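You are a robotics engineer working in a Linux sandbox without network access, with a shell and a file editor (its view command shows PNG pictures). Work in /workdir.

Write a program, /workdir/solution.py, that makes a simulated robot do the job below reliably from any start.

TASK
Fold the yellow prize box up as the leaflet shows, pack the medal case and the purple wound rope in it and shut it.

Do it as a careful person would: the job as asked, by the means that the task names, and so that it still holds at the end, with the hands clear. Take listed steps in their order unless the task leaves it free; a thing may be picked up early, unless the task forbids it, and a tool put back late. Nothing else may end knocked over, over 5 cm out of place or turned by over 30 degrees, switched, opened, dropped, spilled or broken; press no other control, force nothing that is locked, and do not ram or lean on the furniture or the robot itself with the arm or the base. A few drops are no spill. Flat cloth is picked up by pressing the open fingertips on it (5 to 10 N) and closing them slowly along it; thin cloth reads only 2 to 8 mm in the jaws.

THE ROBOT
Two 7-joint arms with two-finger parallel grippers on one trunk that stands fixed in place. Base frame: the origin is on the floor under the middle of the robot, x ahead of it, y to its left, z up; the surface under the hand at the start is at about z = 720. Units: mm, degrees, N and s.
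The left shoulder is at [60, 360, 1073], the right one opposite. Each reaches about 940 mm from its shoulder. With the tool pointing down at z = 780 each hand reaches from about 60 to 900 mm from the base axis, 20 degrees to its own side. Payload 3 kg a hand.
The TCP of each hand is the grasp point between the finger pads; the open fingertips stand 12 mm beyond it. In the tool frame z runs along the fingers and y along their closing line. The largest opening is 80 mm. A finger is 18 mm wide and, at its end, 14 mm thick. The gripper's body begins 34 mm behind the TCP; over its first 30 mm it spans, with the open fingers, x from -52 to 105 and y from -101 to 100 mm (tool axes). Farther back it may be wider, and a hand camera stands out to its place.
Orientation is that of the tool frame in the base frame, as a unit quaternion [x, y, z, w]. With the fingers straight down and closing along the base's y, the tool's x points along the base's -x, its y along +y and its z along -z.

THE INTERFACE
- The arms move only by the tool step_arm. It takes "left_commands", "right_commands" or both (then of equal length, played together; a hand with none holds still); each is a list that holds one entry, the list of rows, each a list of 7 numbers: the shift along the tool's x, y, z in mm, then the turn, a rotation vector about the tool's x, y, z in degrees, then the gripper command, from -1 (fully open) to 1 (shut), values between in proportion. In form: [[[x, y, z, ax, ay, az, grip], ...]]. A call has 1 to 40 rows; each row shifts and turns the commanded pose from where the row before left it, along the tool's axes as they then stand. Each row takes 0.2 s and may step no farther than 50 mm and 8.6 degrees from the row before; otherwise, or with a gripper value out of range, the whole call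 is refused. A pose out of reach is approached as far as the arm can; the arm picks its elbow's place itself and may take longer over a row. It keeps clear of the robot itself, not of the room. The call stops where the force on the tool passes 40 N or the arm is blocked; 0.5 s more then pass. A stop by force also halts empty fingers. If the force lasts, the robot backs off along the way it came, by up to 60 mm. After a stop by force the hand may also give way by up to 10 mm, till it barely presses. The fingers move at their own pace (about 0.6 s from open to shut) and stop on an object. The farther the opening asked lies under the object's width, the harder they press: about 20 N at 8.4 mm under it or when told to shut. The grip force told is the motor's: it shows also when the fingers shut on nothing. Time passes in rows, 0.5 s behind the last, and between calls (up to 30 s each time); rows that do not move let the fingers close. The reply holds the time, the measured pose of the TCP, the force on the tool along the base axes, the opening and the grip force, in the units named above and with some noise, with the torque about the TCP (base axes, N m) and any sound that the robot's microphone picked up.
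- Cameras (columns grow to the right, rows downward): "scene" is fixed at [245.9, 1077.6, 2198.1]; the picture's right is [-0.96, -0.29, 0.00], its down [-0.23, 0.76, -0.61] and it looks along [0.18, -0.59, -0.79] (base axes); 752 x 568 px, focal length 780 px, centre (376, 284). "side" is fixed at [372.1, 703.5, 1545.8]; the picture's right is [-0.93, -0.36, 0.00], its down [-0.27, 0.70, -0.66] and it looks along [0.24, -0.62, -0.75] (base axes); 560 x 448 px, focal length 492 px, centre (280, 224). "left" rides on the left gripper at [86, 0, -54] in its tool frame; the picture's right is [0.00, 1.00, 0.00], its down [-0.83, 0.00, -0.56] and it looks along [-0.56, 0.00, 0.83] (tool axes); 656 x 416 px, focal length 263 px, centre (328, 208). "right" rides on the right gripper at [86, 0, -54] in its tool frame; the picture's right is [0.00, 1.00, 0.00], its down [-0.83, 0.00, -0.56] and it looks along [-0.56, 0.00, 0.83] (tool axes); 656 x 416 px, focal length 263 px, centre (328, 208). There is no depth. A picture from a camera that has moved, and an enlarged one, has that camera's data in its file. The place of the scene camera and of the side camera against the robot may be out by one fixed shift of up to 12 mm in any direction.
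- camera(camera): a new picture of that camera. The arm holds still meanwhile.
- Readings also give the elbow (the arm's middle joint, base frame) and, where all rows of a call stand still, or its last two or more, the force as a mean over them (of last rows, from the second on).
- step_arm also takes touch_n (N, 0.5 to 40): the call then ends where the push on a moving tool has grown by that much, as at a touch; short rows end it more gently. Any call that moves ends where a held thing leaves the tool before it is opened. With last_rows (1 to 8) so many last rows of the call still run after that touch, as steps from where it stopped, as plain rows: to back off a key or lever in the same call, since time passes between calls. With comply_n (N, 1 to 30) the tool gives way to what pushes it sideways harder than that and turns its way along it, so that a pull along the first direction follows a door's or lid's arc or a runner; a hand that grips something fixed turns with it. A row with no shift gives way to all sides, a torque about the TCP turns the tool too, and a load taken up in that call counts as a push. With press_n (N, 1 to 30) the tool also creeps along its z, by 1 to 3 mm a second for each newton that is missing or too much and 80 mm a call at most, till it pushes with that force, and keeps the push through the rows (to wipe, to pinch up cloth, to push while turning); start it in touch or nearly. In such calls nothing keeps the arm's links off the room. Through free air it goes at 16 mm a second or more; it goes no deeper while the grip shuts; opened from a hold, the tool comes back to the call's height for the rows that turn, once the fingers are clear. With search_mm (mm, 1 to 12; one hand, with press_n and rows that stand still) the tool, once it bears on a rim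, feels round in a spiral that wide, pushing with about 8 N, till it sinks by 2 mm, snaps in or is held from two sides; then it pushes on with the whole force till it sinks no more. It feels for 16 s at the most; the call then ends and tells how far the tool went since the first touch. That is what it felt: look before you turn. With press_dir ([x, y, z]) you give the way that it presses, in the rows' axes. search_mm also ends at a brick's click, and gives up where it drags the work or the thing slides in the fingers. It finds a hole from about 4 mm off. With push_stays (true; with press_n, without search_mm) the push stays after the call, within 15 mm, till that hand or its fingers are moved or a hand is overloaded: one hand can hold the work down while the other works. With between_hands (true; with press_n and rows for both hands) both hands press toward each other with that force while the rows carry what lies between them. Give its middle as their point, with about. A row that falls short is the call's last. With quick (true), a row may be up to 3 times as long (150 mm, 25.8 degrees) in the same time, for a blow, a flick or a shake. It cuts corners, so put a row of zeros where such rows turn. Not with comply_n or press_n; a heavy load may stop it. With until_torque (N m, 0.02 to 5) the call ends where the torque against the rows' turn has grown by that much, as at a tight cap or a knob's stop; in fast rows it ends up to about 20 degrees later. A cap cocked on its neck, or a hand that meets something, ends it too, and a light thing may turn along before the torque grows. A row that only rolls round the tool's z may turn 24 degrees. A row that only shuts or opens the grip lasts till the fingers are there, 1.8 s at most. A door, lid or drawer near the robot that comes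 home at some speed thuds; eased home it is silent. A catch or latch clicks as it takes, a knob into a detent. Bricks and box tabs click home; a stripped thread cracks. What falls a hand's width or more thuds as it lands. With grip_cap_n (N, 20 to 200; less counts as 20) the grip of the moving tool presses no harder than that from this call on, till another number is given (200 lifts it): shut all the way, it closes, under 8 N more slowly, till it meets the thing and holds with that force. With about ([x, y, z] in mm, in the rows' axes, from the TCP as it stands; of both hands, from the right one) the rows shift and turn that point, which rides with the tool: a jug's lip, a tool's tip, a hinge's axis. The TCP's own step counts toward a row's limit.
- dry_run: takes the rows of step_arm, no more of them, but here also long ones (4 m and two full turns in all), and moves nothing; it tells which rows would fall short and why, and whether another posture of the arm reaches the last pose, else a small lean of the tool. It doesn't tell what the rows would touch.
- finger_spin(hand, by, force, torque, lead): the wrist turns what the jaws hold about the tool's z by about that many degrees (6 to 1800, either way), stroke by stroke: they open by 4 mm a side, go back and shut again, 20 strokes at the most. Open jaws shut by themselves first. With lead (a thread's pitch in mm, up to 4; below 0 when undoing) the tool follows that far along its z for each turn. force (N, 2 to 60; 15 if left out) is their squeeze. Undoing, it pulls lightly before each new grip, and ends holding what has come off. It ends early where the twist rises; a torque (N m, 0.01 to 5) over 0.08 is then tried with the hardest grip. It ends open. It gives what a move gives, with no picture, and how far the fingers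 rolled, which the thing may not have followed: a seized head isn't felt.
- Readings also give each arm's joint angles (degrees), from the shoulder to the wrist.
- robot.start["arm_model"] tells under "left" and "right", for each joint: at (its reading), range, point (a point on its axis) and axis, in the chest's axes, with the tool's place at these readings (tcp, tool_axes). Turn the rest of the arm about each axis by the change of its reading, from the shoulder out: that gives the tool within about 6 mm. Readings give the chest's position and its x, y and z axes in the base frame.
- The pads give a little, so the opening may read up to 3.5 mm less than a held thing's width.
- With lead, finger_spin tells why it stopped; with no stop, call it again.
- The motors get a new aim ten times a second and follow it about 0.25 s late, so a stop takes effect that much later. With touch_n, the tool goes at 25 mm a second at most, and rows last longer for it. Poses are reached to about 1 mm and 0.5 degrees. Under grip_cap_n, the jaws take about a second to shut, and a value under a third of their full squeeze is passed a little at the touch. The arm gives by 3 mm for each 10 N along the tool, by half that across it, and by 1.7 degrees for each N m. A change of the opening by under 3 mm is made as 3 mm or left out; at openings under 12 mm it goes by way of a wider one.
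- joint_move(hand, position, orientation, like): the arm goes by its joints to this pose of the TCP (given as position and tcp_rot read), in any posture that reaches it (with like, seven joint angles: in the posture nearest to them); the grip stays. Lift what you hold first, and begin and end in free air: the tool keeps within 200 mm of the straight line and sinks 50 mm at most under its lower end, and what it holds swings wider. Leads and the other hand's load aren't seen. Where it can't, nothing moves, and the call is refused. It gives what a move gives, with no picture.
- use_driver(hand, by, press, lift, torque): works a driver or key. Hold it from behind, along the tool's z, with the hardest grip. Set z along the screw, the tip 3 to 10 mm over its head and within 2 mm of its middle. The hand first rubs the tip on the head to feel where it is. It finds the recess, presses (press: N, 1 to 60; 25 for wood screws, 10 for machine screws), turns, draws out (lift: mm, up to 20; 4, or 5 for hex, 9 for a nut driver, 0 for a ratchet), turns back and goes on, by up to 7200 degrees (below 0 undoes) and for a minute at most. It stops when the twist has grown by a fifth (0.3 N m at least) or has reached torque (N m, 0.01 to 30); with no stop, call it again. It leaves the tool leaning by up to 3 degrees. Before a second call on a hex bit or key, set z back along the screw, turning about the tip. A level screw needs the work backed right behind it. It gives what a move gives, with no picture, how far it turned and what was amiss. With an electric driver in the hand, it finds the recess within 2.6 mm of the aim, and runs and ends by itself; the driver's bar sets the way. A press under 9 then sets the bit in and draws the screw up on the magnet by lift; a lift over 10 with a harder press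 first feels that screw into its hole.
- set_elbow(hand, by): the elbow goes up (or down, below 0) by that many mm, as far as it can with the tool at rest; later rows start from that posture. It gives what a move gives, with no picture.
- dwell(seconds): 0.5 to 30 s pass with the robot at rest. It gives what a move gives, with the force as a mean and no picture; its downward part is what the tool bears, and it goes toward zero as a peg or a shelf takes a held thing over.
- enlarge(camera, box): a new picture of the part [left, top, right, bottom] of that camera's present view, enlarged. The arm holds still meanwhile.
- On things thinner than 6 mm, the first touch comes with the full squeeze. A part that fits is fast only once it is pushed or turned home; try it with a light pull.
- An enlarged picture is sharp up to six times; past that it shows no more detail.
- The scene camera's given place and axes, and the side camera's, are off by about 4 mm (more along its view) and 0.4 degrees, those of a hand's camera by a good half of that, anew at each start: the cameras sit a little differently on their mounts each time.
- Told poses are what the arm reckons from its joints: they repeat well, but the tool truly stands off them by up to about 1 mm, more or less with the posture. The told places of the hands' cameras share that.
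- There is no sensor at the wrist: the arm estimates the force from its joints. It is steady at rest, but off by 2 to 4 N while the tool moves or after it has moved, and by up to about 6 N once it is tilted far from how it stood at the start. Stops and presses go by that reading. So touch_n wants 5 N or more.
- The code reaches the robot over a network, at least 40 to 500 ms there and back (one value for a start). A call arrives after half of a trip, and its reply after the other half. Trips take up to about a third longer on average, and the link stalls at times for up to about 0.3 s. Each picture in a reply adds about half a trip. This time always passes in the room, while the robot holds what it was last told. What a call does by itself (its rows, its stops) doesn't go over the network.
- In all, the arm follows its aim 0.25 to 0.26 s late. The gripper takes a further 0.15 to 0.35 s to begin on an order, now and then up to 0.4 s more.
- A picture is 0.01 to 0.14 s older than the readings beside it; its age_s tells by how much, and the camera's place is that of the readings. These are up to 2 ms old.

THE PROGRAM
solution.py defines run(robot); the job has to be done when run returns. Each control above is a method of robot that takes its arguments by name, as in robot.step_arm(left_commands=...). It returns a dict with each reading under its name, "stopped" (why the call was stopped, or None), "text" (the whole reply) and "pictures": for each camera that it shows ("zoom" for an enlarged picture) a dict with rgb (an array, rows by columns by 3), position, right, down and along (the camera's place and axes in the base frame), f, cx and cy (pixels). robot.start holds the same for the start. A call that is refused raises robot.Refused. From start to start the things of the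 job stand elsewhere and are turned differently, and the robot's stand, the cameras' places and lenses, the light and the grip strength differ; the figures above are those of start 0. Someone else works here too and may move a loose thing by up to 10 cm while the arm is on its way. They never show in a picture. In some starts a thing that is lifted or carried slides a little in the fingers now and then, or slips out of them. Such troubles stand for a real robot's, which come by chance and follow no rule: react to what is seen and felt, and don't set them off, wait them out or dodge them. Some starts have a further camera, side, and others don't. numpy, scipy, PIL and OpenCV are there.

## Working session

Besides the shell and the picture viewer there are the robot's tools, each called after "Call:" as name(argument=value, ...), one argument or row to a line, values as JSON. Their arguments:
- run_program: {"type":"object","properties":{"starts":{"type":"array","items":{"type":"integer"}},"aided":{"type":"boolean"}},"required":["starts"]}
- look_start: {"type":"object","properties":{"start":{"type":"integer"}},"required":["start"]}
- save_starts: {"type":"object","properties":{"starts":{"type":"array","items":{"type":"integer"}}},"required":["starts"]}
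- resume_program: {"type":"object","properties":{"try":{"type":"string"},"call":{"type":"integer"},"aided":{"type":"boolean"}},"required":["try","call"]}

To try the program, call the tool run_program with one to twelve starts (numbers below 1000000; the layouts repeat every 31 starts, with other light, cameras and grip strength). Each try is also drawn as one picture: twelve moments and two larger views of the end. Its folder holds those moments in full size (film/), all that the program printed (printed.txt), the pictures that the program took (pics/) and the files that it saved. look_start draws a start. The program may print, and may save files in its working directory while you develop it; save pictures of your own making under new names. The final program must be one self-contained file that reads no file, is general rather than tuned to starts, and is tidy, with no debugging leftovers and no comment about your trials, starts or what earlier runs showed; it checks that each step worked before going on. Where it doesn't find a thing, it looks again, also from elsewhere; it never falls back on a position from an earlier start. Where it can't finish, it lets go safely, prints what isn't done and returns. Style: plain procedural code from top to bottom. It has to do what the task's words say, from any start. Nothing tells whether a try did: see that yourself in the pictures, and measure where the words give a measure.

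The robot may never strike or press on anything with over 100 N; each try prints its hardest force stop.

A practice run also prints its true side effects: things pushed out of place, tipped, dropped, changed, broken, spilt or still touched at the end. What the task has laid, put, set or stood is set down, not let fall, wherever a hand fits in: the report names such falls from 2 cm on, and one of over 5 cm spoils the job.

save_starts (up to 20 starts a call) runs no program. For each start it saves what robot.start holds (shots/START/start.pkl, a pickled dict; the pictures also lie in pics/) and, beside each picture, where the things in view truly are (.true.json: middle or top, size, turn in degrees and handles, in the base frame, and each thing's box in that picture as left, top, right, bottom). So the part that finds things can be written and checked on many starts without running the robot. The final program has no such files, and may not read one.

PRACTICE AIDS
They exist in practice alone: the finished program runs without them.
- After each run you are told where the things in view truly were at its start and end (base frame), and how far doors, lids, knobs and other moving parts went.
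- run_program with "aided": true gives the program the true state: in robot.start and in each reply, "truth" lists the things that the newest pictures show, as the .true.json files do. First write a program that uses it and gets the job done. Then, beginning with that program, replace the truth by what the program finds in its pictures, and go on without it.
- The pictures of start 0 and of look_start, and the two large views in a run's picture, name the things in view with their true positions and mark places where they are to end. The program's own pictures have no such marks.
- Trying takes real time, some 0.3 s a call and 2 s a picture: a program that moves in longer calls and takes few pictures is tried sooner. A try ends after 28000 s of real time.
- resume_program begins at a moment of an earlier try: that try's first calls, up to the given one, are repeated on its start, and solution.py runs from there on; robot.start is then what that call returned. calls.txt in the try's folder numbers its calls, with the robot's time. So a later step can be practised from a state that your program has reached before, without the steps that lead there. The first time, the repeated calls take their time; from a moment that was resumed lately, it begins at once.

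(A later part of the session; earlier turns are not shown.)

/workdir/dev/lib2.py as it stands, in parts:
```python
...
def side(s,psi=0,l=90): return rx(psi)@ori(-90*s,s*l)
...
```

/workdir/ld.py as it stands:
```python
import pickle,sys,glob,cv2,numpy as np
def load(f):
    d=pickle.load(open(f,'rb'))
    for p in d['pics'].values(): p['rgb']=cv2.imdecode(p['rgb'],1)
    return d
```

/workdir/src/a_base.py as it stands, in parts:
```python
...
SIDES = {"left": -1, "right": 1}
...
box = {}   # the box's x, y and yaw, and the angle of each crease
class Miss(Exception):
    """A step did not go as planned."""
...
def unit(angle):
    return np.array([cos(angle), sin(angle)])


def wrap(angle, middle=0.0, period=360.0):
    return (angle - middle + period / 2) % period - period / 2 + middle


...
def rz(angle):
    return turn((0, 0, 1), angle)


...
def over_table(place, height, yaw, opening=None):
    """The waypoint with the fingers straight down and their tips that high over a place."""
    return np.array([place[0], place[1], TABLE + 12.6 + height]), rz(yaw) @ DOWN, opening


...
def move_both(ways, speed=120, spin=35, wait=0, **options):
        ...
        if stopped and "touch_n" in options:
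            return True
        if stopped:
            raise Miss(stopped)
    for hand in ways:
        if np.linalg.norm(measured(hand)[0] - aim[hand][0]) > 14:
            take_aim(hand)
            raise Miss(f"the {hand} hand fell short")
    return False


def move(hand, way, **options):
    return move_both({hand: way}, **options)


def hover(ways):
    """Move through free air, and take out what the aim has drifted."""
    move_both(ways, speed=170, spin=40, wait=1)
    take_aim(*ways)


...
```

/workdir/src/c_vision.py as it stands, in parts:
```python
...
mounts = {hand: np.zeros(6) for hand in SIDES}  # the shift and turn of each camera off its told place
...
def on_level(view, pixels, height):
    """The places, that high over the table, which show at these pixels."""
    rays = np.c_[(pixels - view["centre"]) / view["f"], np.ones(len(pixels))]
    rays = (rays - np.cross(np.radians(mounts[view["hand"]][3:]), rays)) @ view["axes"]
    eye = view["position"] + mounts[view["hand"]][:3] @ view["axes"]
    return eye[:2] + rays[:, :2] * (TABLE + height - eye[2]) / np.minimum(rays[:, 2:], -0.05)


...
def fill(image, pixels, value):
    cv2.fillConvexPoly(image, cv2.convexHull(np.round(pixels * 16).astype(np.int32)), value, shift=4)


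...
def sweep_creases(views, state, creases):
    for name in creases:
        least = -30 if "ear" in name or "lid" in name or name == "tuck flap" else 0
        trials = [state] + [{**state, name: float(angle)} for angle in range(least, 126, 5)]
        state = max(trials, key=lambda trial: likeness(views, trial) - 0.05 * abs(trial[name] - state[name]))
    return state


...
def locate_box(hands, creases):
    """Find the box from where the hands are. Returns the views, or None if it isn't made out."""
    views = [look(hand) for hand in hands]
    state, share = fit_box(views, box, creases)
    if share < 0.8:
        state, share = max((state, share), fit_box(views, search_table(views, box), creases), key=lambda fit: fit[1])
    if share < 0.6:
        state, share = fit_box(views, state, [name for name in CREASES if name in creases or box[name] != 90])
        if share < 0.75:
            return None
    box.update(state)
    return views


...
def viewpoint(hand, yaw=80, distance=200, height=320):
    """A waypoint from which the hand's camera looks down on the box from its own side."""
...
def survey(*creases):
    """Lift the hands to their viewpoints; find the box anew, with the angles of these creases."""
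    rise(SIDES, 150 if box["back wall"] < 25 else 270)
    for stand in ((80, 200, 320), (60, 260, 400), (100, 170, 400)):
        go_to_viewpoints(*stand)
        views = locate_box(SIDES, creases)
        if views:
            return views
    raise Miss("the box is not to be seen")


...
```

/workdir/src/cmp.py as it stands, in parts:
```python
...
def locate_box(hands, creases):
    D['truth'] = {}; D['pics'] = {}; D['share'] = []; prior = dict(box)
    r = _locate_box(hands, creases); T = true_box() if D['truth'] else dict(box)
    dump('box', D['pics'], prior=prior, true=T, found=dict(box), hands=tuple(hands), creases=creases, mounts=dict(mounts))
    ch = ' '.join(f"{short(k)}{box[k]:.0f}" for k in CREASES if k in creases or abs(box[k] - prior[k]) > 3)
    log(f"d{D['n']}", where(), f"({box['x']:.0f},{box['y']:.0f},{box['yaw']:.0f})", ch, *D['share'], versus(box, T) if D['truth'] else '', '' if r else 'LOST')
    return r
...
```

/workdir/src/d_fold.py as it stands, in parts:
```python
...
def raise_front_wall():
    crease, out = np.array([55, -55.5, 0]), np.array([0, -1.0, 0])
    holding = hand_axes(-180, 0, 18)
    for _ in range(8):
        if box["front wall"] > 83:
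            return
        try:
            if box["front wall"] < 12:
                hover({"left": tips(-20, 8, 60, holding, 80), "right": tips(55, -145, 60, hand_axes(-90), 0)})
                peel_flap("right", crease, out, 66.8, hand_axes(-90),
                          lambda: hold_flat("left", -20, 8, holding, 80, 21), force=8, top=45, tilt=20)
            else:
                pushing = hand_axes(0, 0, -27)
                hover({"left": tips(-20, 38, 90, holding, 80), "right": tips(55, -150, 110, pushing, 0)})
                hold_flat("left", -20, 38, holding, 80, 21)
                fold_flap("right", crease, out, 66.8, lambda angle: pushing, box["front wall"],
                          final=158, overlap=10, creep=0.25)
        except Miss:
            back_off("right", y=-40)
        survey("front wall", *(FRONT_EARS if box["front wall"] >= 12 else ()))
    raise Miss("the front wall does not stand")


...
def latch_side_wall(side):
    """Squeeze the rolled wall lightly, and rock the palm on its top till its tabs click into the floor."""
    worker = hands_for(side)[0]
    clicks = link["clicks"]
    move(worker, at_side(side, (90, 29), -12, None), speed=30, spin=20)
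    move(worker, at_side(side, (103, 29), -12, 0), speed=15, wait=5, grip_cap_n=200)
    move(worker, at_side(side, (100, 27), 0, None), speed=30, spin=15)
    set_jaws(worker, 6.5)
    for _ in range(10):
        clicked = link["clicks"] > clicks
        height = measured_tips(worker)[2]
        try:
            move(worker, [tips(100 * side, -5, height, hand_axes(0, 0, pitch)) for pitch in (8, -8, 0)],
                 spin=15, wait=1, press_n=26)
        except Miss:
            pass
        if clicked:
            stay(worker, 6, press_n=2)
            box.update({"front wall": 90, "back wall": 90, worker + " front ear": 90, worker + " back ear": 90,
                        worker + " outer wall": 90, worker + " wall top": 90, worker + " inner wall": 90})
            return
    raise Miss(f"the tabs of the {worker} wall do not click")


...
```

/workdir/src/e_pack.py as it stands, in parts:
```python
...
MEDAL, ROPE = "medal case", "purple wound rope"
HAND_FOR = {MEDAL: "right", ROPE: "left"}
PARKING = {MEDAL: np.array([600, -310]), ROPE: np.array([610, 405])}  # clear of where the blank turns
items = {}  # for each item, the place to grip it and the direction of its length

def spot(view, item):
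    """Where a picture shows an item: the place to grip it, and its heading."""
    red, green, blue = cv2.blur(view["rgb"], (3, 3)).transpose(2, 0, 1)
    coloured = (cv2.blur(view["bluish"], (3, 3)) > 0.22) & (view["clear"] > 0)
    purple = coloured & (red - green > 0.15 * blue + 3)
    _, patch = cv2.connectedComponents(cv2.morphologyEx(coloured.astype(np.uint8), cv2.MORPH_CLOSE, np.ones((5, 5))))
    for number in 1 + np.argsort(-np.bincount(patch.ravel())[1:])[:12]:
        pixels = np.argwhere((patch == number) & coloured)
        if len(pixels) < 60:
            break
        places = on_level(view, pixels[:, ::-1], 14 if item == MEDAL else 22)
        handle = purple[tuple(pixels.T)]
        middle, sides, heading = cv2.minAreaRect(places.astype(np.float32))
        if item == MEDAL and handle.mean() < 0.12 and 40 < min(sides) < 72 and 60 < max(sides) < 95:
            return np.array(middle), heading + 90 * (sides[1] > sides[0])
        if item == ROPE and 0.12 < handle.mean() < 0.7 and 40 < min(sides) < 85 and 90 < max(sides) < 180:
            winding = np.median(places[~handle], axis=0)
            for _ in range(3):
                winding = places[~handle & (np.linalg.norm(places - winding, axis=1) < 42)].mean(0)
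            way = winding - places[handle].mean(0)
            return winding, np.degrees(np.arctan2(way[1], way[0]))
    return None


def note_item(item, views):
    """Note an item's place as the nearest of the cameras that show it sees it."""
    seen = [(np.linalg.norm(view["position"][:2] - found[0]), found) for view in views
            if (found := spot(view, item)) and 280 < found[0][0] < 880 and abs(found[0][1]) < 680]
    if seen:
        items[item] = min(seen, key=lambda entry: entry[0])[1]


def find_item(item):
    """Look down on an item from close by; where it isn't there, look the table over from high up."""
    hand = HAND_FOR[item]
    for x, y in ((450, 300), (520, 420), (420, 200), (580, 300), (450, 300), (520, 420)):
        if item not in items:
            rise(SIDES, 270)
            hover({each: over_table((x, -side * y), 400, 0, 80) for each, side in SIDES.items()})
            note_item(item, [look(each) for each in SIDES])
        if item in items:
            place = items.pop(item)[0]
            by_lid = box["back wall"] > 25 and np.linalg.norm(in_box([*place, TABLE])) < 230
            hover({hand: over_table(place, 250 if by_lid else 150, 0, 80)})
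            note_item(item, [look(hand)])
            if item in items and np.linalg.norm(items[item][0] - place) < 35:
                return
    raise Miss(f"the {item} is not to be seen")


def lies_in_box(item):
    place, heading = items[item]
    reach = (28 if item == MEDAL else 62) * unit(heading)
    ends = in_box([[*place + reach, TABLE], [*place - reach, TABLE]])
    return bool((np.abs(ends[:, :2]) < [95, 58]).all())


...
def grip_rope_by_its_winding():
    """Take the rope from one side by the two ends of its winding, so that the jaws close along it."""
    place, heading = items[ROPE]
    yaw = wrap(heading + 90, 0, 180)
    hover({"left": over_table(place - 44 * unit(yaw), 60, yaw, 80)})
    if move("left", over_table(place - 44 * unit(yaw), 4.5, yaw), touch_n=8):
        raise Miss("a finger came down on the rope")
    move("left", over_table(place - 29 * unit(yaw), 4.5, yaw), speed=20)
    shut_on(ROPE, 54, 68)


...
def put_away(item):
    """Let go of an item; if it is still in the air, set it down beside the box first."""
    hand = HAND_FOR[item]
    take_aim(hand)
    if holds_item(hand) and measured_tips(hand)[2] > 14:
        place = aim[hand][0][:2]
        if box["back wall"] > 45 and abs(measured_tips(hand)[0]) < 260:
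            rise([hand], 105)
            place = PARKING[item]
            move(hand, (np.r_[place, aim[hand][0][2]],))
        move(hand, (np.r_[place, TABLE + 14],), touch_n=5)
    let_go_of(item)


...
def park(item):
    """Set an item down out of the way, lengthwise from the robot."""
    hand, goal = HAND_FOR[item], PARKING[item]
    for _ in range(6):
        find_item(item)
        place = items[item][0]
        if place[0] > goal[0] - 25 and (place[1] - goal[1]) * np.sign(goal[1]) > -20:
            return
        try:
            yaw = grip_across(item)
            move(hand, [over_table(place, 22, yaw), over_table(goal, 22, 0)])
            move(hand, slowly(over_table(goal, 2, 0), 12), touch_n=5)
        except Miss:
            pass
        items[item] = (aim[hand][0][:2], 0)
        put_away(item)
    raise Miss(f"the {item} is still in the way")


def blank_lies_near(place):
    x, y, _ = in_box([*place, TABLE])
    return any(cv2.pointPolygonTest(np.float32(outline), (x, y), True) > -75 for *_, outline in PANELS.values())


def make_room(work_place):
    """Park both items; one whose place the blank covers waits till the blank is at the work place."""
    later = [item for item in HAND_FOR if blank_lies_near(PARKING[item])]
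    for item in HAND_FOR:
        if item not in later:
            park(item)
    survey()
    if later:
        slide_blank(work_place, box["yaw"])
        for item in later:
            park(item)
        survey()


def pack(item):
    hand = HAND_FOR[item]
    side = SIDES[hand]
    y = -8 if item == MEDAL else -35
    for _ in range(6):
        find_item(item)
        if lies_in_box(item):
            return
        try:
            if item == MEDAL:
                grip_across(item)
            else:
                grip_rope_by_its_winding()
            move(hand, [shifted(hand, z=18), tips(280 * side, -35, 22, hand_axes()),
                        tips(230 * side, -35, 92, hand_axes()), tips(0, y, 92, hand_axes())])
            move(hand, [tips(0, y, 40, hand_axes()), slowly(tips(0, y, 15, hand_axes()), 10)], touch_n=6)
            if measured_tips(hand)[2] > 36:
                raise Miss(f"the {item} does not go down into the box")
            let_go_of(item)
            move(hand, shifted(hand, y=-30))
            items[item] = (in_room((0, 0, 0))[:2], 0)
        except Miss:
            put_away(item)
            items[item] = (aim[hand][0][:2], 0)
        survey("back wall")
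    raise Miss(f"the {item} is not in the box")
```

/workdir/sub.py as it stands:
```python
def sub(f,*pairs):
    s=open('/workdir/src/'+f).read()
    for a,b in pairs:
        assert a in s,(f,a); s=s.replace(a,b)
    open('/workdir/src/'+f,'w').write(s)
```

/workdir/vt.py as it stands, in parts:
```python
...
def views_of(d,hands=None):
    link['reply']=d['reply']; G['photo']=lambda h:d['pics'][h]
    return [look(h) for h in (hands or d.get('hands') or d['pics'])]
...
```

```bash
cd /workdir; W=150 ./lg $(ls -d runs/* | tail -3)
```

```text
== runs/107_start37
  15    19 mounts [-0.2  2.2  3.2 -0.  -0.2 -0.2] [ 3.1 -0.1  2.8 -0.4  0.2 -0. ] 0.98 err(-0.6,0.6,0.0) 
  15    19 d0 first_look/note_item medal [395. 314.] 44 err[673.6  97.9] -46.2 z728.0 tilt0
  15    19 d0 first_look/note_item purpl [424. 332.] -145 err[0.9 4.8] -8.8 z736.0 tilt0
  15    19 edge 298.0
  16    25    >> make_room/park/find_item/hover right hand out of reach, row 9 (row 9: the arm would meet the other arm; short by 27.0 mm and 3.0 degr
  16    25    >> make_room/park/find_item/hover stopped in row 9 (right hand):  at 40 N 
  16    25    MISS make_room/park/find_item/hover stopped in row 9 (right hand): the force l[115.6 218.  319.5] q[-12 -40  34 152  24  64 -55] r[  1.6
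  16    25 FAILED stopped in row 9 (right hand): the force on the tool passed its limit at 40 N (the readings are from after the stop) (hand on the ot
== runs/107_start52
  14    18 mounts [-0.5  4.   0.7  0.1  0.  -0.1] [-0.2 -0.8  4.3 -0.1  0.   0. ] 0.97 err(-0.7,0.8,0.1) 
  14    18 d0 first_look/note_item medal [ 517. -368.] 70 err[3. 4.] -0.7 z728.0 tilt0
  14    18 d0 first_look/note_item purpl [520. 303.] -2 err[ 0.1 -0.3] 10.1 z736.0 tilt0
  14    18 edge 402.0
  16    23 d1 make_room/park/find_item/note_item medal [ 520. -371.] 71 err[1.2 0.4] -0.4 z728.0 tilt0
  25    42 d2 make_room/park/find_item/note_item medal [ 599. -310.] 0 err[ 1.3 -0. ] 0.0 z728.0 tilt0
  27    45 d3 make_room/park/find_item/note_item purpl [519. 304.] -11 err[-1.7  0.8] 0.9 z736.0 tilt0
  36    63 d4 make_room/park/find_item/note_item purpl [610. 407.] 0 err[-1.   1.2] 0.2 z736.0 tilt0
  41    69 d5 make_room (657,51,139)  0.97 err(-0.6,0.9,0.1)  
  50    88 d6 slide_blank (584,87,136)  0.96 err(-0.9,0.8,0.1)  
  59   111 d7 slide_blank (572,54,88)  0.95 err(-0.7,0.9,0.1)  
  68   134 d8 slide_blank (543,30,46)  0.94 err(-0.9,1.0,0.0)  
  77   155 d9 slide_blank (540,7,12)  0.98 err(-0.9,1.0,0.0)  
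  86   171 d10 slide_blank (532,9,5)  0.97 err(-1.0,1.0,-0.0)  
  94   190    >> raise_front_wall/peel_flap stopped in row 10 (left hand):  at 40 N 
  94   190    MISS raise_front_wall/peel_flap stopped in row 10 (left hand): the force l[-18.7   8.6   5. ] q[  6  42  25 126 -12   5 -49] r[  54.4 -1
 101   200 d11 raise_front_wall (532,10,5) fw3 0.97 err(-0.7,1.1,0.0)  
 116   229 d12 raise_front_wall (532,11,5) fw17 0.97 err(-0.9,1.0,0.0)  
 129   264 d13 raise_front_wall (535,13,6) fw87 lfe-20 rfe-18 0.96 err(-1.2,1.2,-0.0)  
 141   289 d14 carry_blank (469,45,-90) fw88 0.95 err(-0.1,0.7,-0.1)  
 156   317 d15 fold_back_ear (470,46,-90) rbe18 0.96 err(-0.2,0.5,0.1)  
 169   352 d16 fold_back_ear (470,47,-90) rbe92 0.95 err(-0.3,0.9,0.0)  
 184   380 d17 fold_back_ear (471,44,-89) lbe19 0.95 err(-0.3,1.1,0.1)  
 197   415 d18 fold_back_ear (471,45,-89) lbe92 0.96 err(-0.2,0.7,0.0)  
 210   446 d19 fold_front_ear (471,46,-88) fw86 rfe95 0.96 err(0.2,1.0,0.1)  
 223   476 d20 fold_front_ear (472,45,-89) fw86 lfe95 0.96 err(-0.2,0.9,0.0)  
 238   509 d21 crease_side_flap (473,46,-88) fw86 row26 0.97 err(-0.2,0.6,0.0)  
 253   540 d22 crease_side_flap (473,45,-89) fw86 low26 0.96 err(0.1,0.7,0.1)  
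 265   560 d23 carry_blank (452,46,-90) fw89 0.96 err(-0.3,0.9,0.1)  
 271   576 d24 build_first_side (447,45,-89) bw79 0.94 err(-0.6,-0.1,0.1)  
 286   615    >> build_first_side/latch_side_wall heard: click, click
 298   642 d25 build_first_side (542,44,-88) bw85 low23 0.88 err(-1.1,1.1,-0.1)  
 302   651 d26 build_second_side (541,45,-89) bw85 0.87 err(-2.0,0.4,-0.4)  
 315   682    >> build_second_side/latch_side_wall heard: click, click
 325   701 d27 build_second_side (539,46,-89) bw88 0.97 err(-1.9,1.0,0.1)  
 327   706 d28 pack/find_item/note_item medal [ 599. -310.] 0 err[1.2 0. ] 0.1 z728.0 tilt0
 341   735 d29 pack (538,46,-89) bw88 0.96 err(-2.6,0.8,-0.0)  
 343   740 d30 pack/find_item/note_item medal unseen 
 347   745 d30 pack/find_item/note_item medal [532.  46.] 1 err[1.1 0.3] 0.3 z731.0 tilt0
 349   750 d31 pack/find_item/note_item medal [534.  47.] 1 err[2.6 1. ] -0.4 z731.0 tilt0
 349   750 packed medal True [ 0.3 -7.4 11. ] 90 0
 351   753 d32 pack/find_item/note_item purpl [610. 407.] 0 err[-1.   1.1] 0.2 z736.0 tilt0
 356   768    >> pack left hand out of reach, row 22 (row 22: the arm would meet the other arm; short by 9.0 mm and 0.0 degrees)
 356   768    MISS pack the left hand fell short l[-146.3  -35.1   92.5] q[-16  19  33 142 -25  24  40] r[  0.   -4.9 249.5] q[  1  24  44 107 -20  56
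 366   787 d33 pack (539,46,-89) bw88 0.96 err(-2.5,0.9,-0.0)  
 368   791 d34 pack/find_item/note_item purpl [639. 408.] 90 err[0.6 3.7] -0.7 z736.0 tilt0
 383   822 d35 pack (538,46,-89) bw88 0.95 err(-3.3,0.7,0.0)  
 385   826 d36 pack/find_item/note_item purpl [542.  48.] 92 err[ 1.6 -2.4] 1.3 z756.0 tilt0
 385   826 packed purpl True [-4.7  2.4 36. ] 0 0
 391   835 mounts [-1.1  3.7  1.2 -0.1  0.  -0.1] [-0.4 -1.7  3.2  0.2  0.   0. ] 0.87 err(-3.2,0.6,0.1) 
 398   855    >> fold_wing stopped in row 9 (right hand): the held thing left the tool; the commanded pose is now the measured one
 405   867 d37 fold_wing (537,46,-90) bw87 l5 rlwg110 0.77 0.28 err(-3.4,0.6,-0.2) rlwg!98 
 412   888    >> fold_wing stopped in row 10 (left hand): the held thing left the tool; the commanded pose is now the measured one
 419   900 d38 fold_wing (537,46,-89) bw89 l2 llwg97 0.84 err(-3.0,0.6,0.1) rlwg!98 
 434   933 d39 crease_tuck_flap (537,47,-89) bw87 l6 tf42 0.9 err(-3.2,0.7,0.1) rlwg!98 
 440   954    >> shut_lid/tuck_lid_in stopped in row 31 (left hand): the held thing left the tool; the commanded pose is now the measured one
 452   976 d40 shut_lid (540,47,-89) bw91 l86 tf94 1.0 err(-0.1,0.5,0.1) rlwg!98 
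 461   994 d41 shut_lid (540,47,-89) bw91 l88 1.0 err(0.1,0.7,0.1) rlwg!98 
 461   994 END
== runs/107_start61
  15    20 mounts [-0.1  0.9 -1.5  0.   0.   0. ] [ 0.5 -0.7  2.1 -0.1 -0.1  0. ] 0.96 err(0.0,-0.2,0.0) 
  15    20 d0 first_look/note_item medal [ 688. -223.] 130 err[1.6 1.1] -0.2 z728.0 tilt0
  15    20 d0 first_look/note_item purpl [518. 405.] 82 err[-6.9 -2.7] -4.5 z736.0 tilt0
  15    20 edge 350.0
  17    25 d1 make_room/park/find_item/note_item medal [ 690. -224.] 130 err[-0.3 -0. ] -0.2 z728.0 tilt0
  26    43 d2 make_room/park/find_item/note_item medal [ 600. -309.] 0 err[1.  0.3] 0.0 z728.0 tilt0
  28    46 d3 make_room/park/find_item/note_item purpl [514. 412.] 85 err[0.1 1.2] -1.4 z736.0 tilt0
  37    67 d4 make_room/park/find_item/note_item purpl [611. 406.] 1 err[1.1 0.7] 0.1 z736.0 tilt0
  42    73 d5 make_room (575,152,167)  0.97 err(0.2,-0.1,0.0)  
  51    92 d6 slide_blank (504,114,167)  0.96 err(0.0,-0.0,-0.1)  
  54   105    >> slide_blank stopped in row 22 (left hand):  at 40 N 
  54   105    MISS slide_blank stopped in row 22 (left hand): the force l[-17.2 -69.4   6.4] q[-13  38  27 131  -5  17  -5] r[  7.2 159.5   6. ] q[ 20
  60   113 d7 slide_blank (505,96,134)  0.97 err(-0.3,-0.0,0.0)  
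  69   136 d8 slide_blank (533,52,85)  0.13 0.94 err(-0.3,0.2,-0.1)  
  78   159 d9 slide_blank (509,22,40)  0.94 err(-0.4,0.2,-0.1)  
  81   170    >> slide_blank stopped in row 12 (left hand):  at 40 N 
  81   170    MISS slide_blank stopped in row 12 (left hand): the force l[ 72.6 114.4   7.3] q[-10  35  27 141  -7   5  16] r[-86.1 -50.5   6.5] q[  6
  87   178 d10 slide_blank (504,17,22)  0.96 err(-0.2,0.3,0.0)  
  96   196 d11 slide_blank (496,10,8)  0.97 err(-0.2,0.5,-0.1)  
 105   212 d12 slide_blank (487,10,3)  0.96 err(-0.3,0.4,-0.1)  
 125   252 d13 raise_front_wall (488,11,3) fw18 0.96 err(-0.4,0.3,-0.1)  
 138   287 d14 raise_front_wall (490,14,5) fw86 lfe-18 rfe-17 0.94 err(-0.1,0.5,-0.1)  
 150   312 d15 carry_blank (437,45,-90) fw87 0.97 err(0.2,0.3,-0.0)  
 165   343 d16 fold_back_ear (438,48,-91) rbe15 0.97 err(0.4,0.6,-0.1)  
 178   378 d17 fold_back_ear (438,48,-91) rbe92 0.97 err(0.3,0.1,-0.0)  
 193   408 d18 fold_back_ear (438,46,-90) lbe19 0.97 err(0.3,0.2,-0.1)  
 206   442 d19 fold_back_ear (438,46,-90) lbe92 0.96 err(0.4,0.0,-0.1)  
 219   475 d20 fold_front_ear (440,47,-90) fw85 rfe94 0.97 err(0.3,0.4,-0.0)  
 232   505 d21 fold_front_ear (440,46,-91) fw86 lfe99 0.97 err(0.3,0.6,-0.1) lfe!93 
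 247   537 d22 crease_side_flap (442,47,-90) fw85 row26 0.98 err(0.6,0.2,-0.1) lfe!93 
 262   569 d23 crease_side_flap (443,46,-91) fw86 low26 0.99 err(0.3,0.2,-0.1) lfe!93 
 268   585 d24 build_first_side (437,45,-90) bw80 0.96 err(-0.1,-0.1,-0.0) lfe!93 
 283   625    >> build_first_side/latch_side_wall heard: click, click
 295   652 d25 build_first_side (542,43,-91) bw85 low23 0.94 err(-0.3,1.0,-0.6) lfe!92 
 299   662 d26 build_second_side (541,44,-91) bw85 0.98 err(-1.3,0.1,-0.6) lfe!92 
 312   693    >> build_second_side/latch_side_wall heard: click, click
 322   712 d27 build_second_side (538,45,-91) bw89 0.95 err(-0.5,0.5,-0.1)  
 324   716 d28 pack/find_item/note_item medal [ 599. -310.] 0 err[1.5 0.7] 0.5 z728.0 tilt0
 338   746 d29 pack (538,45,-91) bw89 0.93 err(-1.0,0.7,-0.1)  
 340   751 d30 pack/find_item/note_item medal [533.  45.] 180 err[-2.3 -0.3] 1.0 z731.0 tilt0
 340   751 packed medal True [ 0.2 -6.6 11. ] 90 0
 342   754 d31 pack/find_item/note_item purpl [611. 406.] 1 err[1.3 0.7] 0.1 z736.0 tilt0
 347   770    >> pack left hand out of reach, row 22 (row 22: the arm would meet the other arm; short by 7.0 mm and 0.0 degrees)
 347   770    MISS pack the left hand fell short l[-144.2  -33.5   91.7] q[ -5  18  23 141 -17  24  32] r[  0.3  -0.1 249. ] q[  3  24  41 106 -19  57
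 357   788 d32 pack (538,45,-91) bw89 0.96 err(-1.1,0.4,-0.1)  
 359   793 d33 pack/find_item/note_item purpl [640. 406.] 87 err[0.2 2.8] -1.4 z736.0 tilt0
 374   824 d34 pack (536,45,-91) bw88 0.94 err(-2.2,0.6,0.0)  
 376   828 d35 pack/find_item/note_item purpl [540.  44.] 88 err[-0.6 -4.2] -0.2 z756.0 tilt0
 376   828 packed purpl True [-4.9 -0.4 36. ] -1 0
 382   838 mounts [ 0.4 -0.3 -3.2  0.2  0.   0. ] [ 1.4 -0.2  1.8 -0.  -0.1  0. ] 0.86 err(-2.2,0.6,-0.0) 
 395   868 d36 fold_wing (537,45,-91) bw88 l5 rlwg107 0.77 0.4 err(-1.7,0.7,-0.4) rlwg!95 
 408   900 d37 fold_wing (536,45,-91) bw87 l4 llwg94 0.83 err(-2.4,0.5,-0.0) rlwg!95 
 423   934 d38 crease_tuck_flap (537,45,-91) bw87 l5 tf42 0.88 err(-1.9,0.7,0.1) rlwg!95 
 440   975 d39 shut_lid (538,46,-90) bw89 l125 tf90 1.0 err(0.1,0.3,0.0) rlwg!95 
 449   994 d40 shut_lid (539,46,-90) bw91 l90 1.0 err(0.8,0.6,-0.0) rlwg!95 
 449   994 END
```

```bash
cd /workdir; ls runs/107_start37/pics | head -30; cat v4.py; python3 - <<'EOF'
import cv2,glob,numpy as np
from ld import load
fs=sorted(glob.glob('runs/107_start37/pics/*_left.png'))[-4:]
ims=[cv2.imread(f) for f in fs]
for i in (30,31):
    d=load(f'runs/107_start52/d{i:03d}.pkl'); ims+=[p['rgb'][:,:,::-1] for p in d['pics'].values()]
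cv2.imwrite('/tmp/sheet.png',np.vstack([np.hstack(ims[:3]),np.hstack(ims[3:6])]))
EOF
```

```text
000_left.json
000_left.png
000_right.json
000_right.png
000_scene.json
000_scene.png
000_side.json
000_side.png
006_left.json
006_left.png
007_right.json
007_right.png
010_left.json
010_left.png
011_right.json
011_right.png
013_left.json
013_left.png
014_right.json
014_right.png
017_left.json
017_left.png
018_right.json
018_right.png
from vt import *
import json,pickle
exec(open('/tmp/it.py').read())
for s in range(31):
    S=pickle.load(open(f'shots/{s}/start.pkl','rb')); out=f'{s:2d}'
    for h in ('left','right'):
        t=json.load(open(glob.glob(f'shots/{s}/pics/*{h}.true.json')[0])); t=t if isinstance(t,list) else t['things']
        t={x['name']:x for x in t}
        v=views_of({'reply':S,'pics':S['pictures']},[h])[0]
        for n in (MEDAL,ROPE):
            r=spot(v,n); x=t.get(n)
            if r is None:
                if x and 'box' in x and x['box'][0]>2 and x['box'][1]>2 and x['box'][2]<654 and x['box'][3]<280: out+=f" | {h[0]} {n[:3]} MISSED {x['box']}"
                continue
            if not x: out+=f" | {h[0]} {n[:3]} FALSE {r}"; continue
            d=(r[0]-x['centre'][:2])@rz(x['yaw']+90)[:2,:2]; e=v['position']-x['centre']
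            out+=f" | {h[0]} {n[:3]} {d[0]:5.1f} {d[1]:5.1f} {wrap(r[1]-x['yaw']-90,0,180 if n==MEDAL else 360):5.1f} {min(r[2]):.0f}x{max(r[2]):.0f} ob{np.degrees(np.arctan2(np.hypot(*e[:2]),e[2])):.0f}"
    print(out)
```

View /tmp/sheet.png

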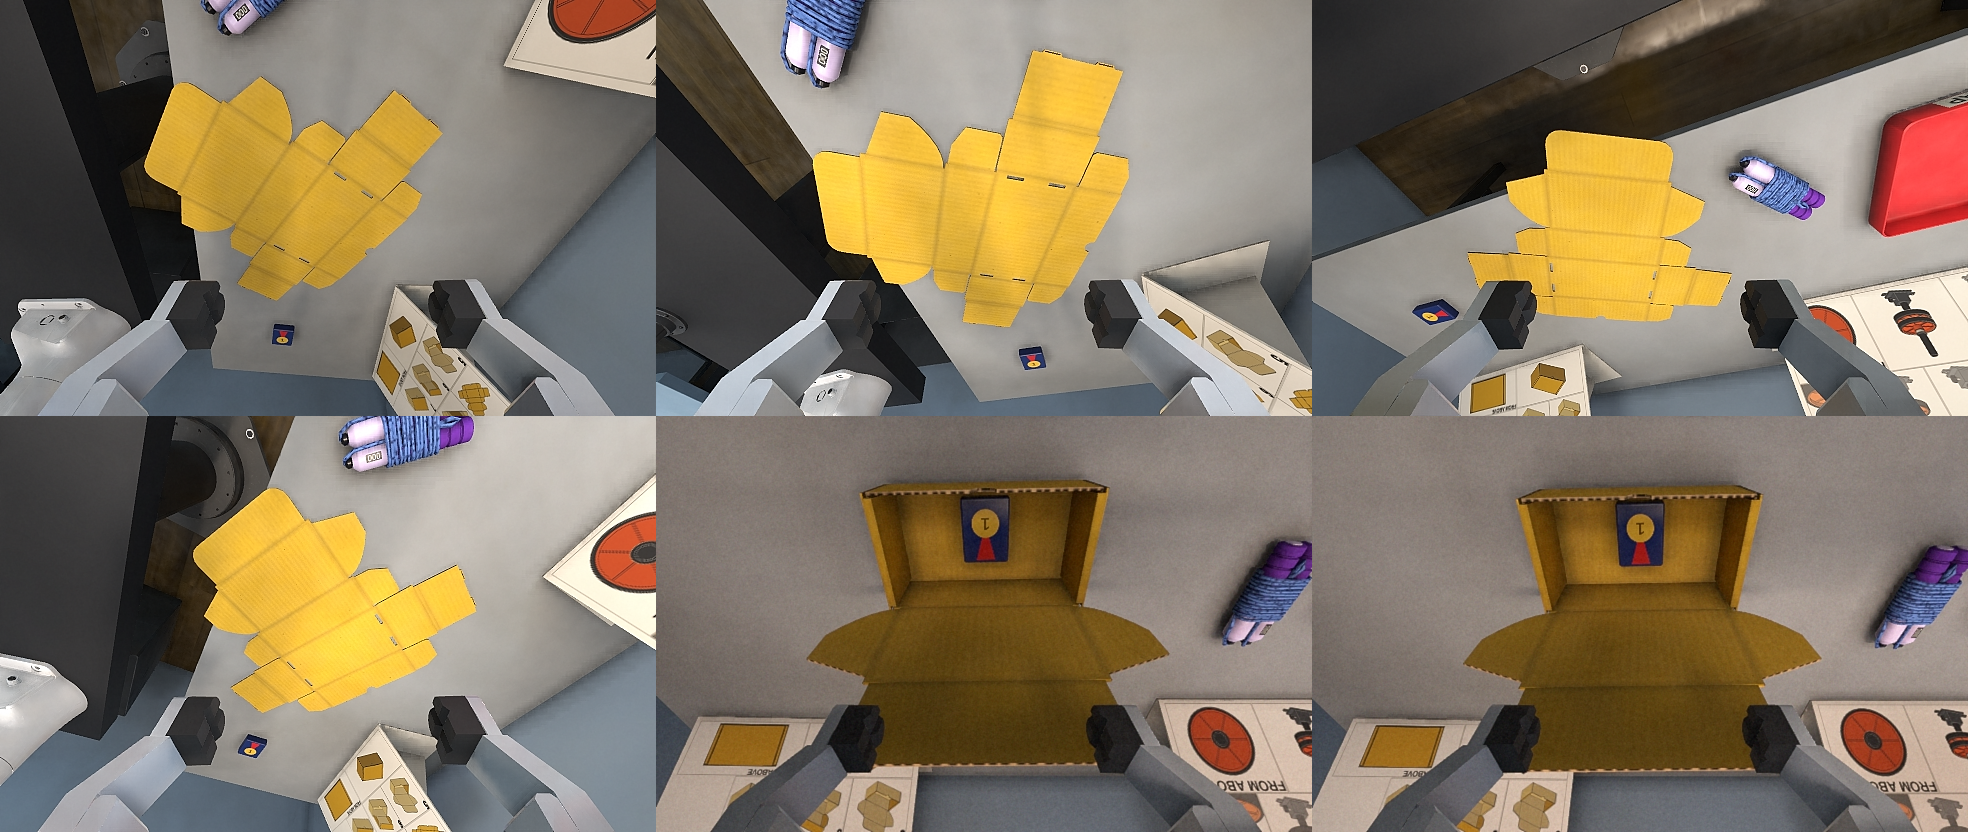

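```bash
cd /workdir; python3 - <<'EOF'
s=open('src/e_pack.py').read()
a=s.index('def spot'); b=s.index('def note_item')
s=s[:a]+'''def patches_of(mask):
    """The pixels of the largest patches in a mask."""
    _, patch = cv2.connectedComponents(cv2.morphologyEx(mask.astype(np.uint8), cv2.MORPH_CLOSE, np.ones((5, 5))))
    sizes = np.bincount(patch[mask], minlength=1)
    return [np.argwhere((patch == number) & mask)[:, ::-1] for number in np.argsort(-sizes)[:12] if sizes[number] > 60]


def spot_medal(view):
    """The middle and heading of a blue oblong that holds a red ribbon and a golden disc."""
    red, green, blue = view["rgb"].transpose(2, 0, 1)
    ribbon = red > 1.7 * np.maximum(green, blue) + 5
    for pixels in patches_of((cv2.blur(view["bluish"], (3, 3)) > 0.13) & (view["clear"] > 0)):
        middle, sides, heading = cv2.minAreaRect(on_level(view, pixels, 14).astype(np.float32))
        if 40 < min(sides) < 72 and 60 < max(sides) < 95:
            inside = np.zeros(red.shape, np.uint8)
            fill(inside, pixels, 1)
            if ribbon[inside > 0].mean() > 0.02 and view["yellow"][inside > 0].mean() > 0.04:
                return np.array(middle), heading + 90 * (sides[1] > sides[0])
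    return None


def spot_rope(view):
    """The middle of a blue winding with purple handles at one end, and its heading from these."""
    red, green, blue = cv2.blur(view["rgb"], (3, 3)).transpose(2, 0, 1)
    purple = red - green > 0.15 * blue + 3
    for pixels in patches_of((cv2.blur(view["bluish"], (3, 3)) > 0.22) & (view["clear"] > 0)):
        places = on_level(view, pixels, 22)
        handle = purple[pixels[:, 1], pixels[:, 0]]
        sides = cv2.minAreaRect(places.astype(np.float32))[1]
        if 0.12 < handle.mean() < 0.7 and 40 < min(sides) < 85 and 90 < max(sides) < 180:
            winding = np.median(places[~handle], axis=0)
            for _ in range(3):
                winding = places[~handle & (np.linalg.norm(places - winding, axis=1) < 42)].mean(0)
            way = winding - places[handle].mean(0)
            return winding, np.degrees(np.arctan2(way[1], way[0]))
    return None


'''+s[b:]
s=s.replace('''    seen = [(np.linalg.norm(view["position"][:2] - found[0]), found) for view in views
            if (found := spot(view, item))''','''    spot = spot_medal if item == MEDAL else spot_rope
    seen = [(np.linalg.norm(view["position"][:2] - found[0]), found) for view in views
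            if (found := spot(view))''')
open('src/e_pack.py','w').write(s)
EOF
cat > v4.py <<'EOF'
from vt import *
import json,pickle
cases=[]
for s in range(31):
    S=pickle.load(open(f'shots/{s}/start.pkl','rb'))
    for h in ('left','right'):
        t=json.load(open(glob.glob(f'shots/{s}/pics/*{h}.true.json')[0])); t=t if isinstance(t,list) else t['things']
        cases.append((f's{s}',{'reply':S,'pics':S['pictures'],'mounts':{h:np.zeros(6) for h in SIDES}},h,{x['name']:x for x in t},'far'))
for f in sorted(glob.glob('runs/095*/d*.pkl')+glob.glob('runs/1[0-9][0-9]_*/d*.pkl')):
    if int(f[5:8]) in (104,105): continue
    d=load(f)
    if d['kind']=='item' or 'pack' in d['where'] or 'make_room' in d['where'] or int(f[-7:-4])%5==0:
        for h in d['pics']: cases.append((f[5:-4],d,h,d['truth'],d.get('item','far')))
n=0;hit={MEDAL:0,ROPE:0}
for name,d,h,t,kind in cases:
    mounts.update(d['mounts']); v=views_of(d,[h])[0]
    for it,fn in ((MEDAL,spot_medal),(ROPE,spot_rope)):
        r=fn(v); x=t.get(it)
        if r is None:
            if kind==it: print(name,h,it,'MISSED')
            continue
        hit[it]+=1
        if not x: print(name,h,it,'no truth',r); continue
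        e=(r[0]-x['centre'][:2])@rz(x['yaw']+90)[:2,:2]+[5*(it==ROPE),0]; a=wrap(r[1]-x['yaw']-90,0,180)
        if kind==it==MEDAL or np.linalg.norm(e)>14: print(name,h,it[:5],kind[:5],e.round(1),round(a,1),x['centre'][2])
print(len(cases),hit)
EOF
python3 v4.py
```

```text
s11 left medal far [-15.3 -16.6] 1.0 728.0
s15 right purpl far [-4.8 19.7] 9.1 736.0
s26 right purpl far [  1.6 -15.1] -6.7 736.0
095_start2/d003 right medal medal [-0.6 -1.8] -0.5 728.0
095_start2/d010 left medal far [ -9.5 -12.6] 0.5 728.0
095_start2/d015 left medal far [ -9.7 -12.6] -2.6 728.0
095_start2/d020 left medal far [ -9.3 -12.1] -0.8 728.0
095_start2/d025 left medal far [ -9.4 -11.6] -1.3 728.0
095_start2/d030 right medal medal [-0.6 -1.8] -0.6 728.0
095_start2/d033 left purpl far [19.4 -1.6] -0.2 756.0
095_start2/d033 right purpl far [-20.9  -0.4] -0.9 756.0
095_start2/d035 left purpl far [20.5 -0.7] -0.6 756.0
095_start2/d035 right purpl far [-26.   -1.6] -3.8 756.0
095_start3/d002 right medal medal [-0.1 -0.4] -0.1 728.0
103_start49/d001 right medal medal [0.6 1.4] -0.3 728.0
103_start57/d001 right medal medal [-0.3 -0.9] 0.3 728.0
103_start57/d002 right medal medal [ 1.  -0.9] 0.1 730.0
106_start49/d001 right medal medal [-0.4  0.7] -0.3 728.0
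106_start49/d027 right medal medal [0.3 0.8] -0.3 728.0
106_start49/d029 right medal medal [-2.6 -0.2] 1.1 731.0
106_start49/d029 right purpl medal [  6.  -13.2] 10.5 736.0
106_start49/d032 left purpl far [-21.    0.2] -1.5 756.0
106_start49/d032 right purpl far [19.3  0.2] 0.6 756.0
106_start49/d035 left purpl far [-21.4  -0.3] 0.2 756.0
106_start49/d035 right purpl far [21.8  0.3] 1.0 756.0
106_start57/d006 right medal medal [-0.6 -1.4] 0.6 728.0
106_start57/d007 right medal medal [ 0.1 -0.5] -0.2 728.0
106_start57/d008 right medal medal [ 0.3 -1.7] -0.2 728.0
106_start57/d009 right medal medal [ 0.8 -0.9] 0.1 728.0
106_start57/d032 right medal medal [ 0.4 -0.9] -0.1 728.0
106_start57/d035 left purpl far [18.6 -2.8] -2.7 756.0
106_start57/d035 right purpl far [-21.2  -0. ] 0.2 756.0
107_start52/d001 right medal medal [1.2 0.4] -0.4 728.0
107_start52/d002 right medal medal [1.  0.1] 0.0 728.0
107_start52/d028 right medal medal [0.9 0.1] 0.0 728.0
107_start52/d030 right medal medal [2.3 0.8] 1.0 731.0
107_start52/d031 right medal medal [2.2 0.9] 0.8 731.0
107_start52/d035 left purpl far [-19.4   2. ] 2.5 756.0
107_start52/d035 right purpl far [21.4 -0.6] 0.1 756.0
107_start61/d001 right medal medal [-0.2  0. ] -0.0 728.0
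107_start61/d002 right medal medal [0.9 0.3] 0.0 728.0
107_start61/d028 right medal medal [1.  0.5] 0.4 728.0
107_start61/d030 right medal medal [-1.5 -0.2] 0.7 731.0
107_start61/d032 right purpl far [20.3  5.6] -10.9 736.0
107_start61/d034 left purpl far [-20.5  -0.7] -2.5 756.0
107_start61/d034 right purpl far [20.5  0.5] 0.9 756.0
218 {'medal case': 91, 'purple wound rope': 116}
```

```bash
cd /workdir; python3 - <<'EOF'
from sub import sub
sub('e_pack.py',
('''PARKING = {MEDAL: np.array([600, -310]), ROPE: np.array([610, 405])}  # clear of where the blank turns''',
 '''PARKING = {"right": np.array([600, -310]), "left": np.array([610, 405])}  # clear of where the blank turns'''),
('''def find_item(item):
    """Look down on an item from close by; where it isn't there, look the table over from high up."""
    hand = HAND_FOR[item]
''','''def share_out_items(views):
    """Note both items, and give each to the hand on its side."""
    for item in HAND_FOR:
        note_item(item, views)
    if len(items) == 2:
        HAND_FOR.update(zip(sorted(items, key=lambda item: items[item][0][1]), ("right", "left")))


def find_item(item):
    """Look down on an item from close by; where it isn't there, look the table over from high up."""
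    hand = HAND_FOR[item]
'''),
('''            place = items.pop(item)[0]
            by_lid''','''            place = items.pop(item)[0]
            if SIDES[hand] * place[1] > 150:
                continue
            by_lid'''),
('''    place, heading = items[ROPE]
    yaw = wrap(heading + 90, 0, 180)
    hover({"left": over_table(place - 44 * unit(yaw), 60, yaw, 80)})
    if move("left", over_table(place - 44 * unit(yaw), 4.5, yaw), touch_n=8):
        raise Miss("a finger came down on the rope")
    move("left", over''','''    hand = HAND_FOR[ROPE]
    place, heading = items[ROPE]
    yaw = wrap(heading + 90, 0, 180)
    hover({hand: over_table(place - 44 * unit(yaw), 60, yaw, 80)})
    if move(hand, over_table(place - 44 * unit(yaw), 4.5, yaw), touch_n=8):
        raise Miss("a finger came down on the rope")
    move(hand, over'''),
('place = PARKING[item]','place = PARKING[hand]'),
('''    hand, goal = HAND_FOR[item], PARKING[item]
''','''    hand = HAND_FOR[item]
    goal = PARKING[hand]
'''),
('later = [item for item in HAND_FOR if blank_lies_near(PARKING[item])]','later = [item for item, hand in HAND_FOR.items() if blank_lies_near(PARKING[hand])]'),
('''        if lies_in_box(item):
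            return
''','''        if lies_in_box(item):
            hover({hand: viewpoint(hand)})
            return
'''))
sub('c_vision.py',
('''            for item in HAND_FOR:
                note_item(item, views)
''','''            share_out_items(views)
'''),
('''        trials = [state] + [{**state, name: float(angle)} for angle in range(least, 126, 5)]''',
 '''        most = 95 if name in ("lid", "back wall") else 125
        trials = [state] + [{**state, name: float(angle)} for angle in range(least, most + 1, 5)]'''),
('''        views = locate_box(SIDES, creases)
        if views:
            return views
''','''        if locate_box(SIDES, creases):
            return
'''),
('''    """Find the box from where the hands are. Returns the views, or None if it isn't made out."""''','''    """Find the box from where the hands are. Returns whether it was made out."""'''),
('''            return None
    box.update(state)
    return views''','''            return False
    box.update(state)
    return True'''))
sub('d_fold.py',
('''box.update({"front wall": 90, "back wall": 90,''','''box.update({"front wall": 88, "back wall": 86,'''),
('''    for _ in range(8):
        if box["front wall"] > 83:''','''    for _ in range(12):
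        if box["front wall"] > 83:'''))
EOF
./b src/aid.py src/cmp.py
```

```text
(no output)
```

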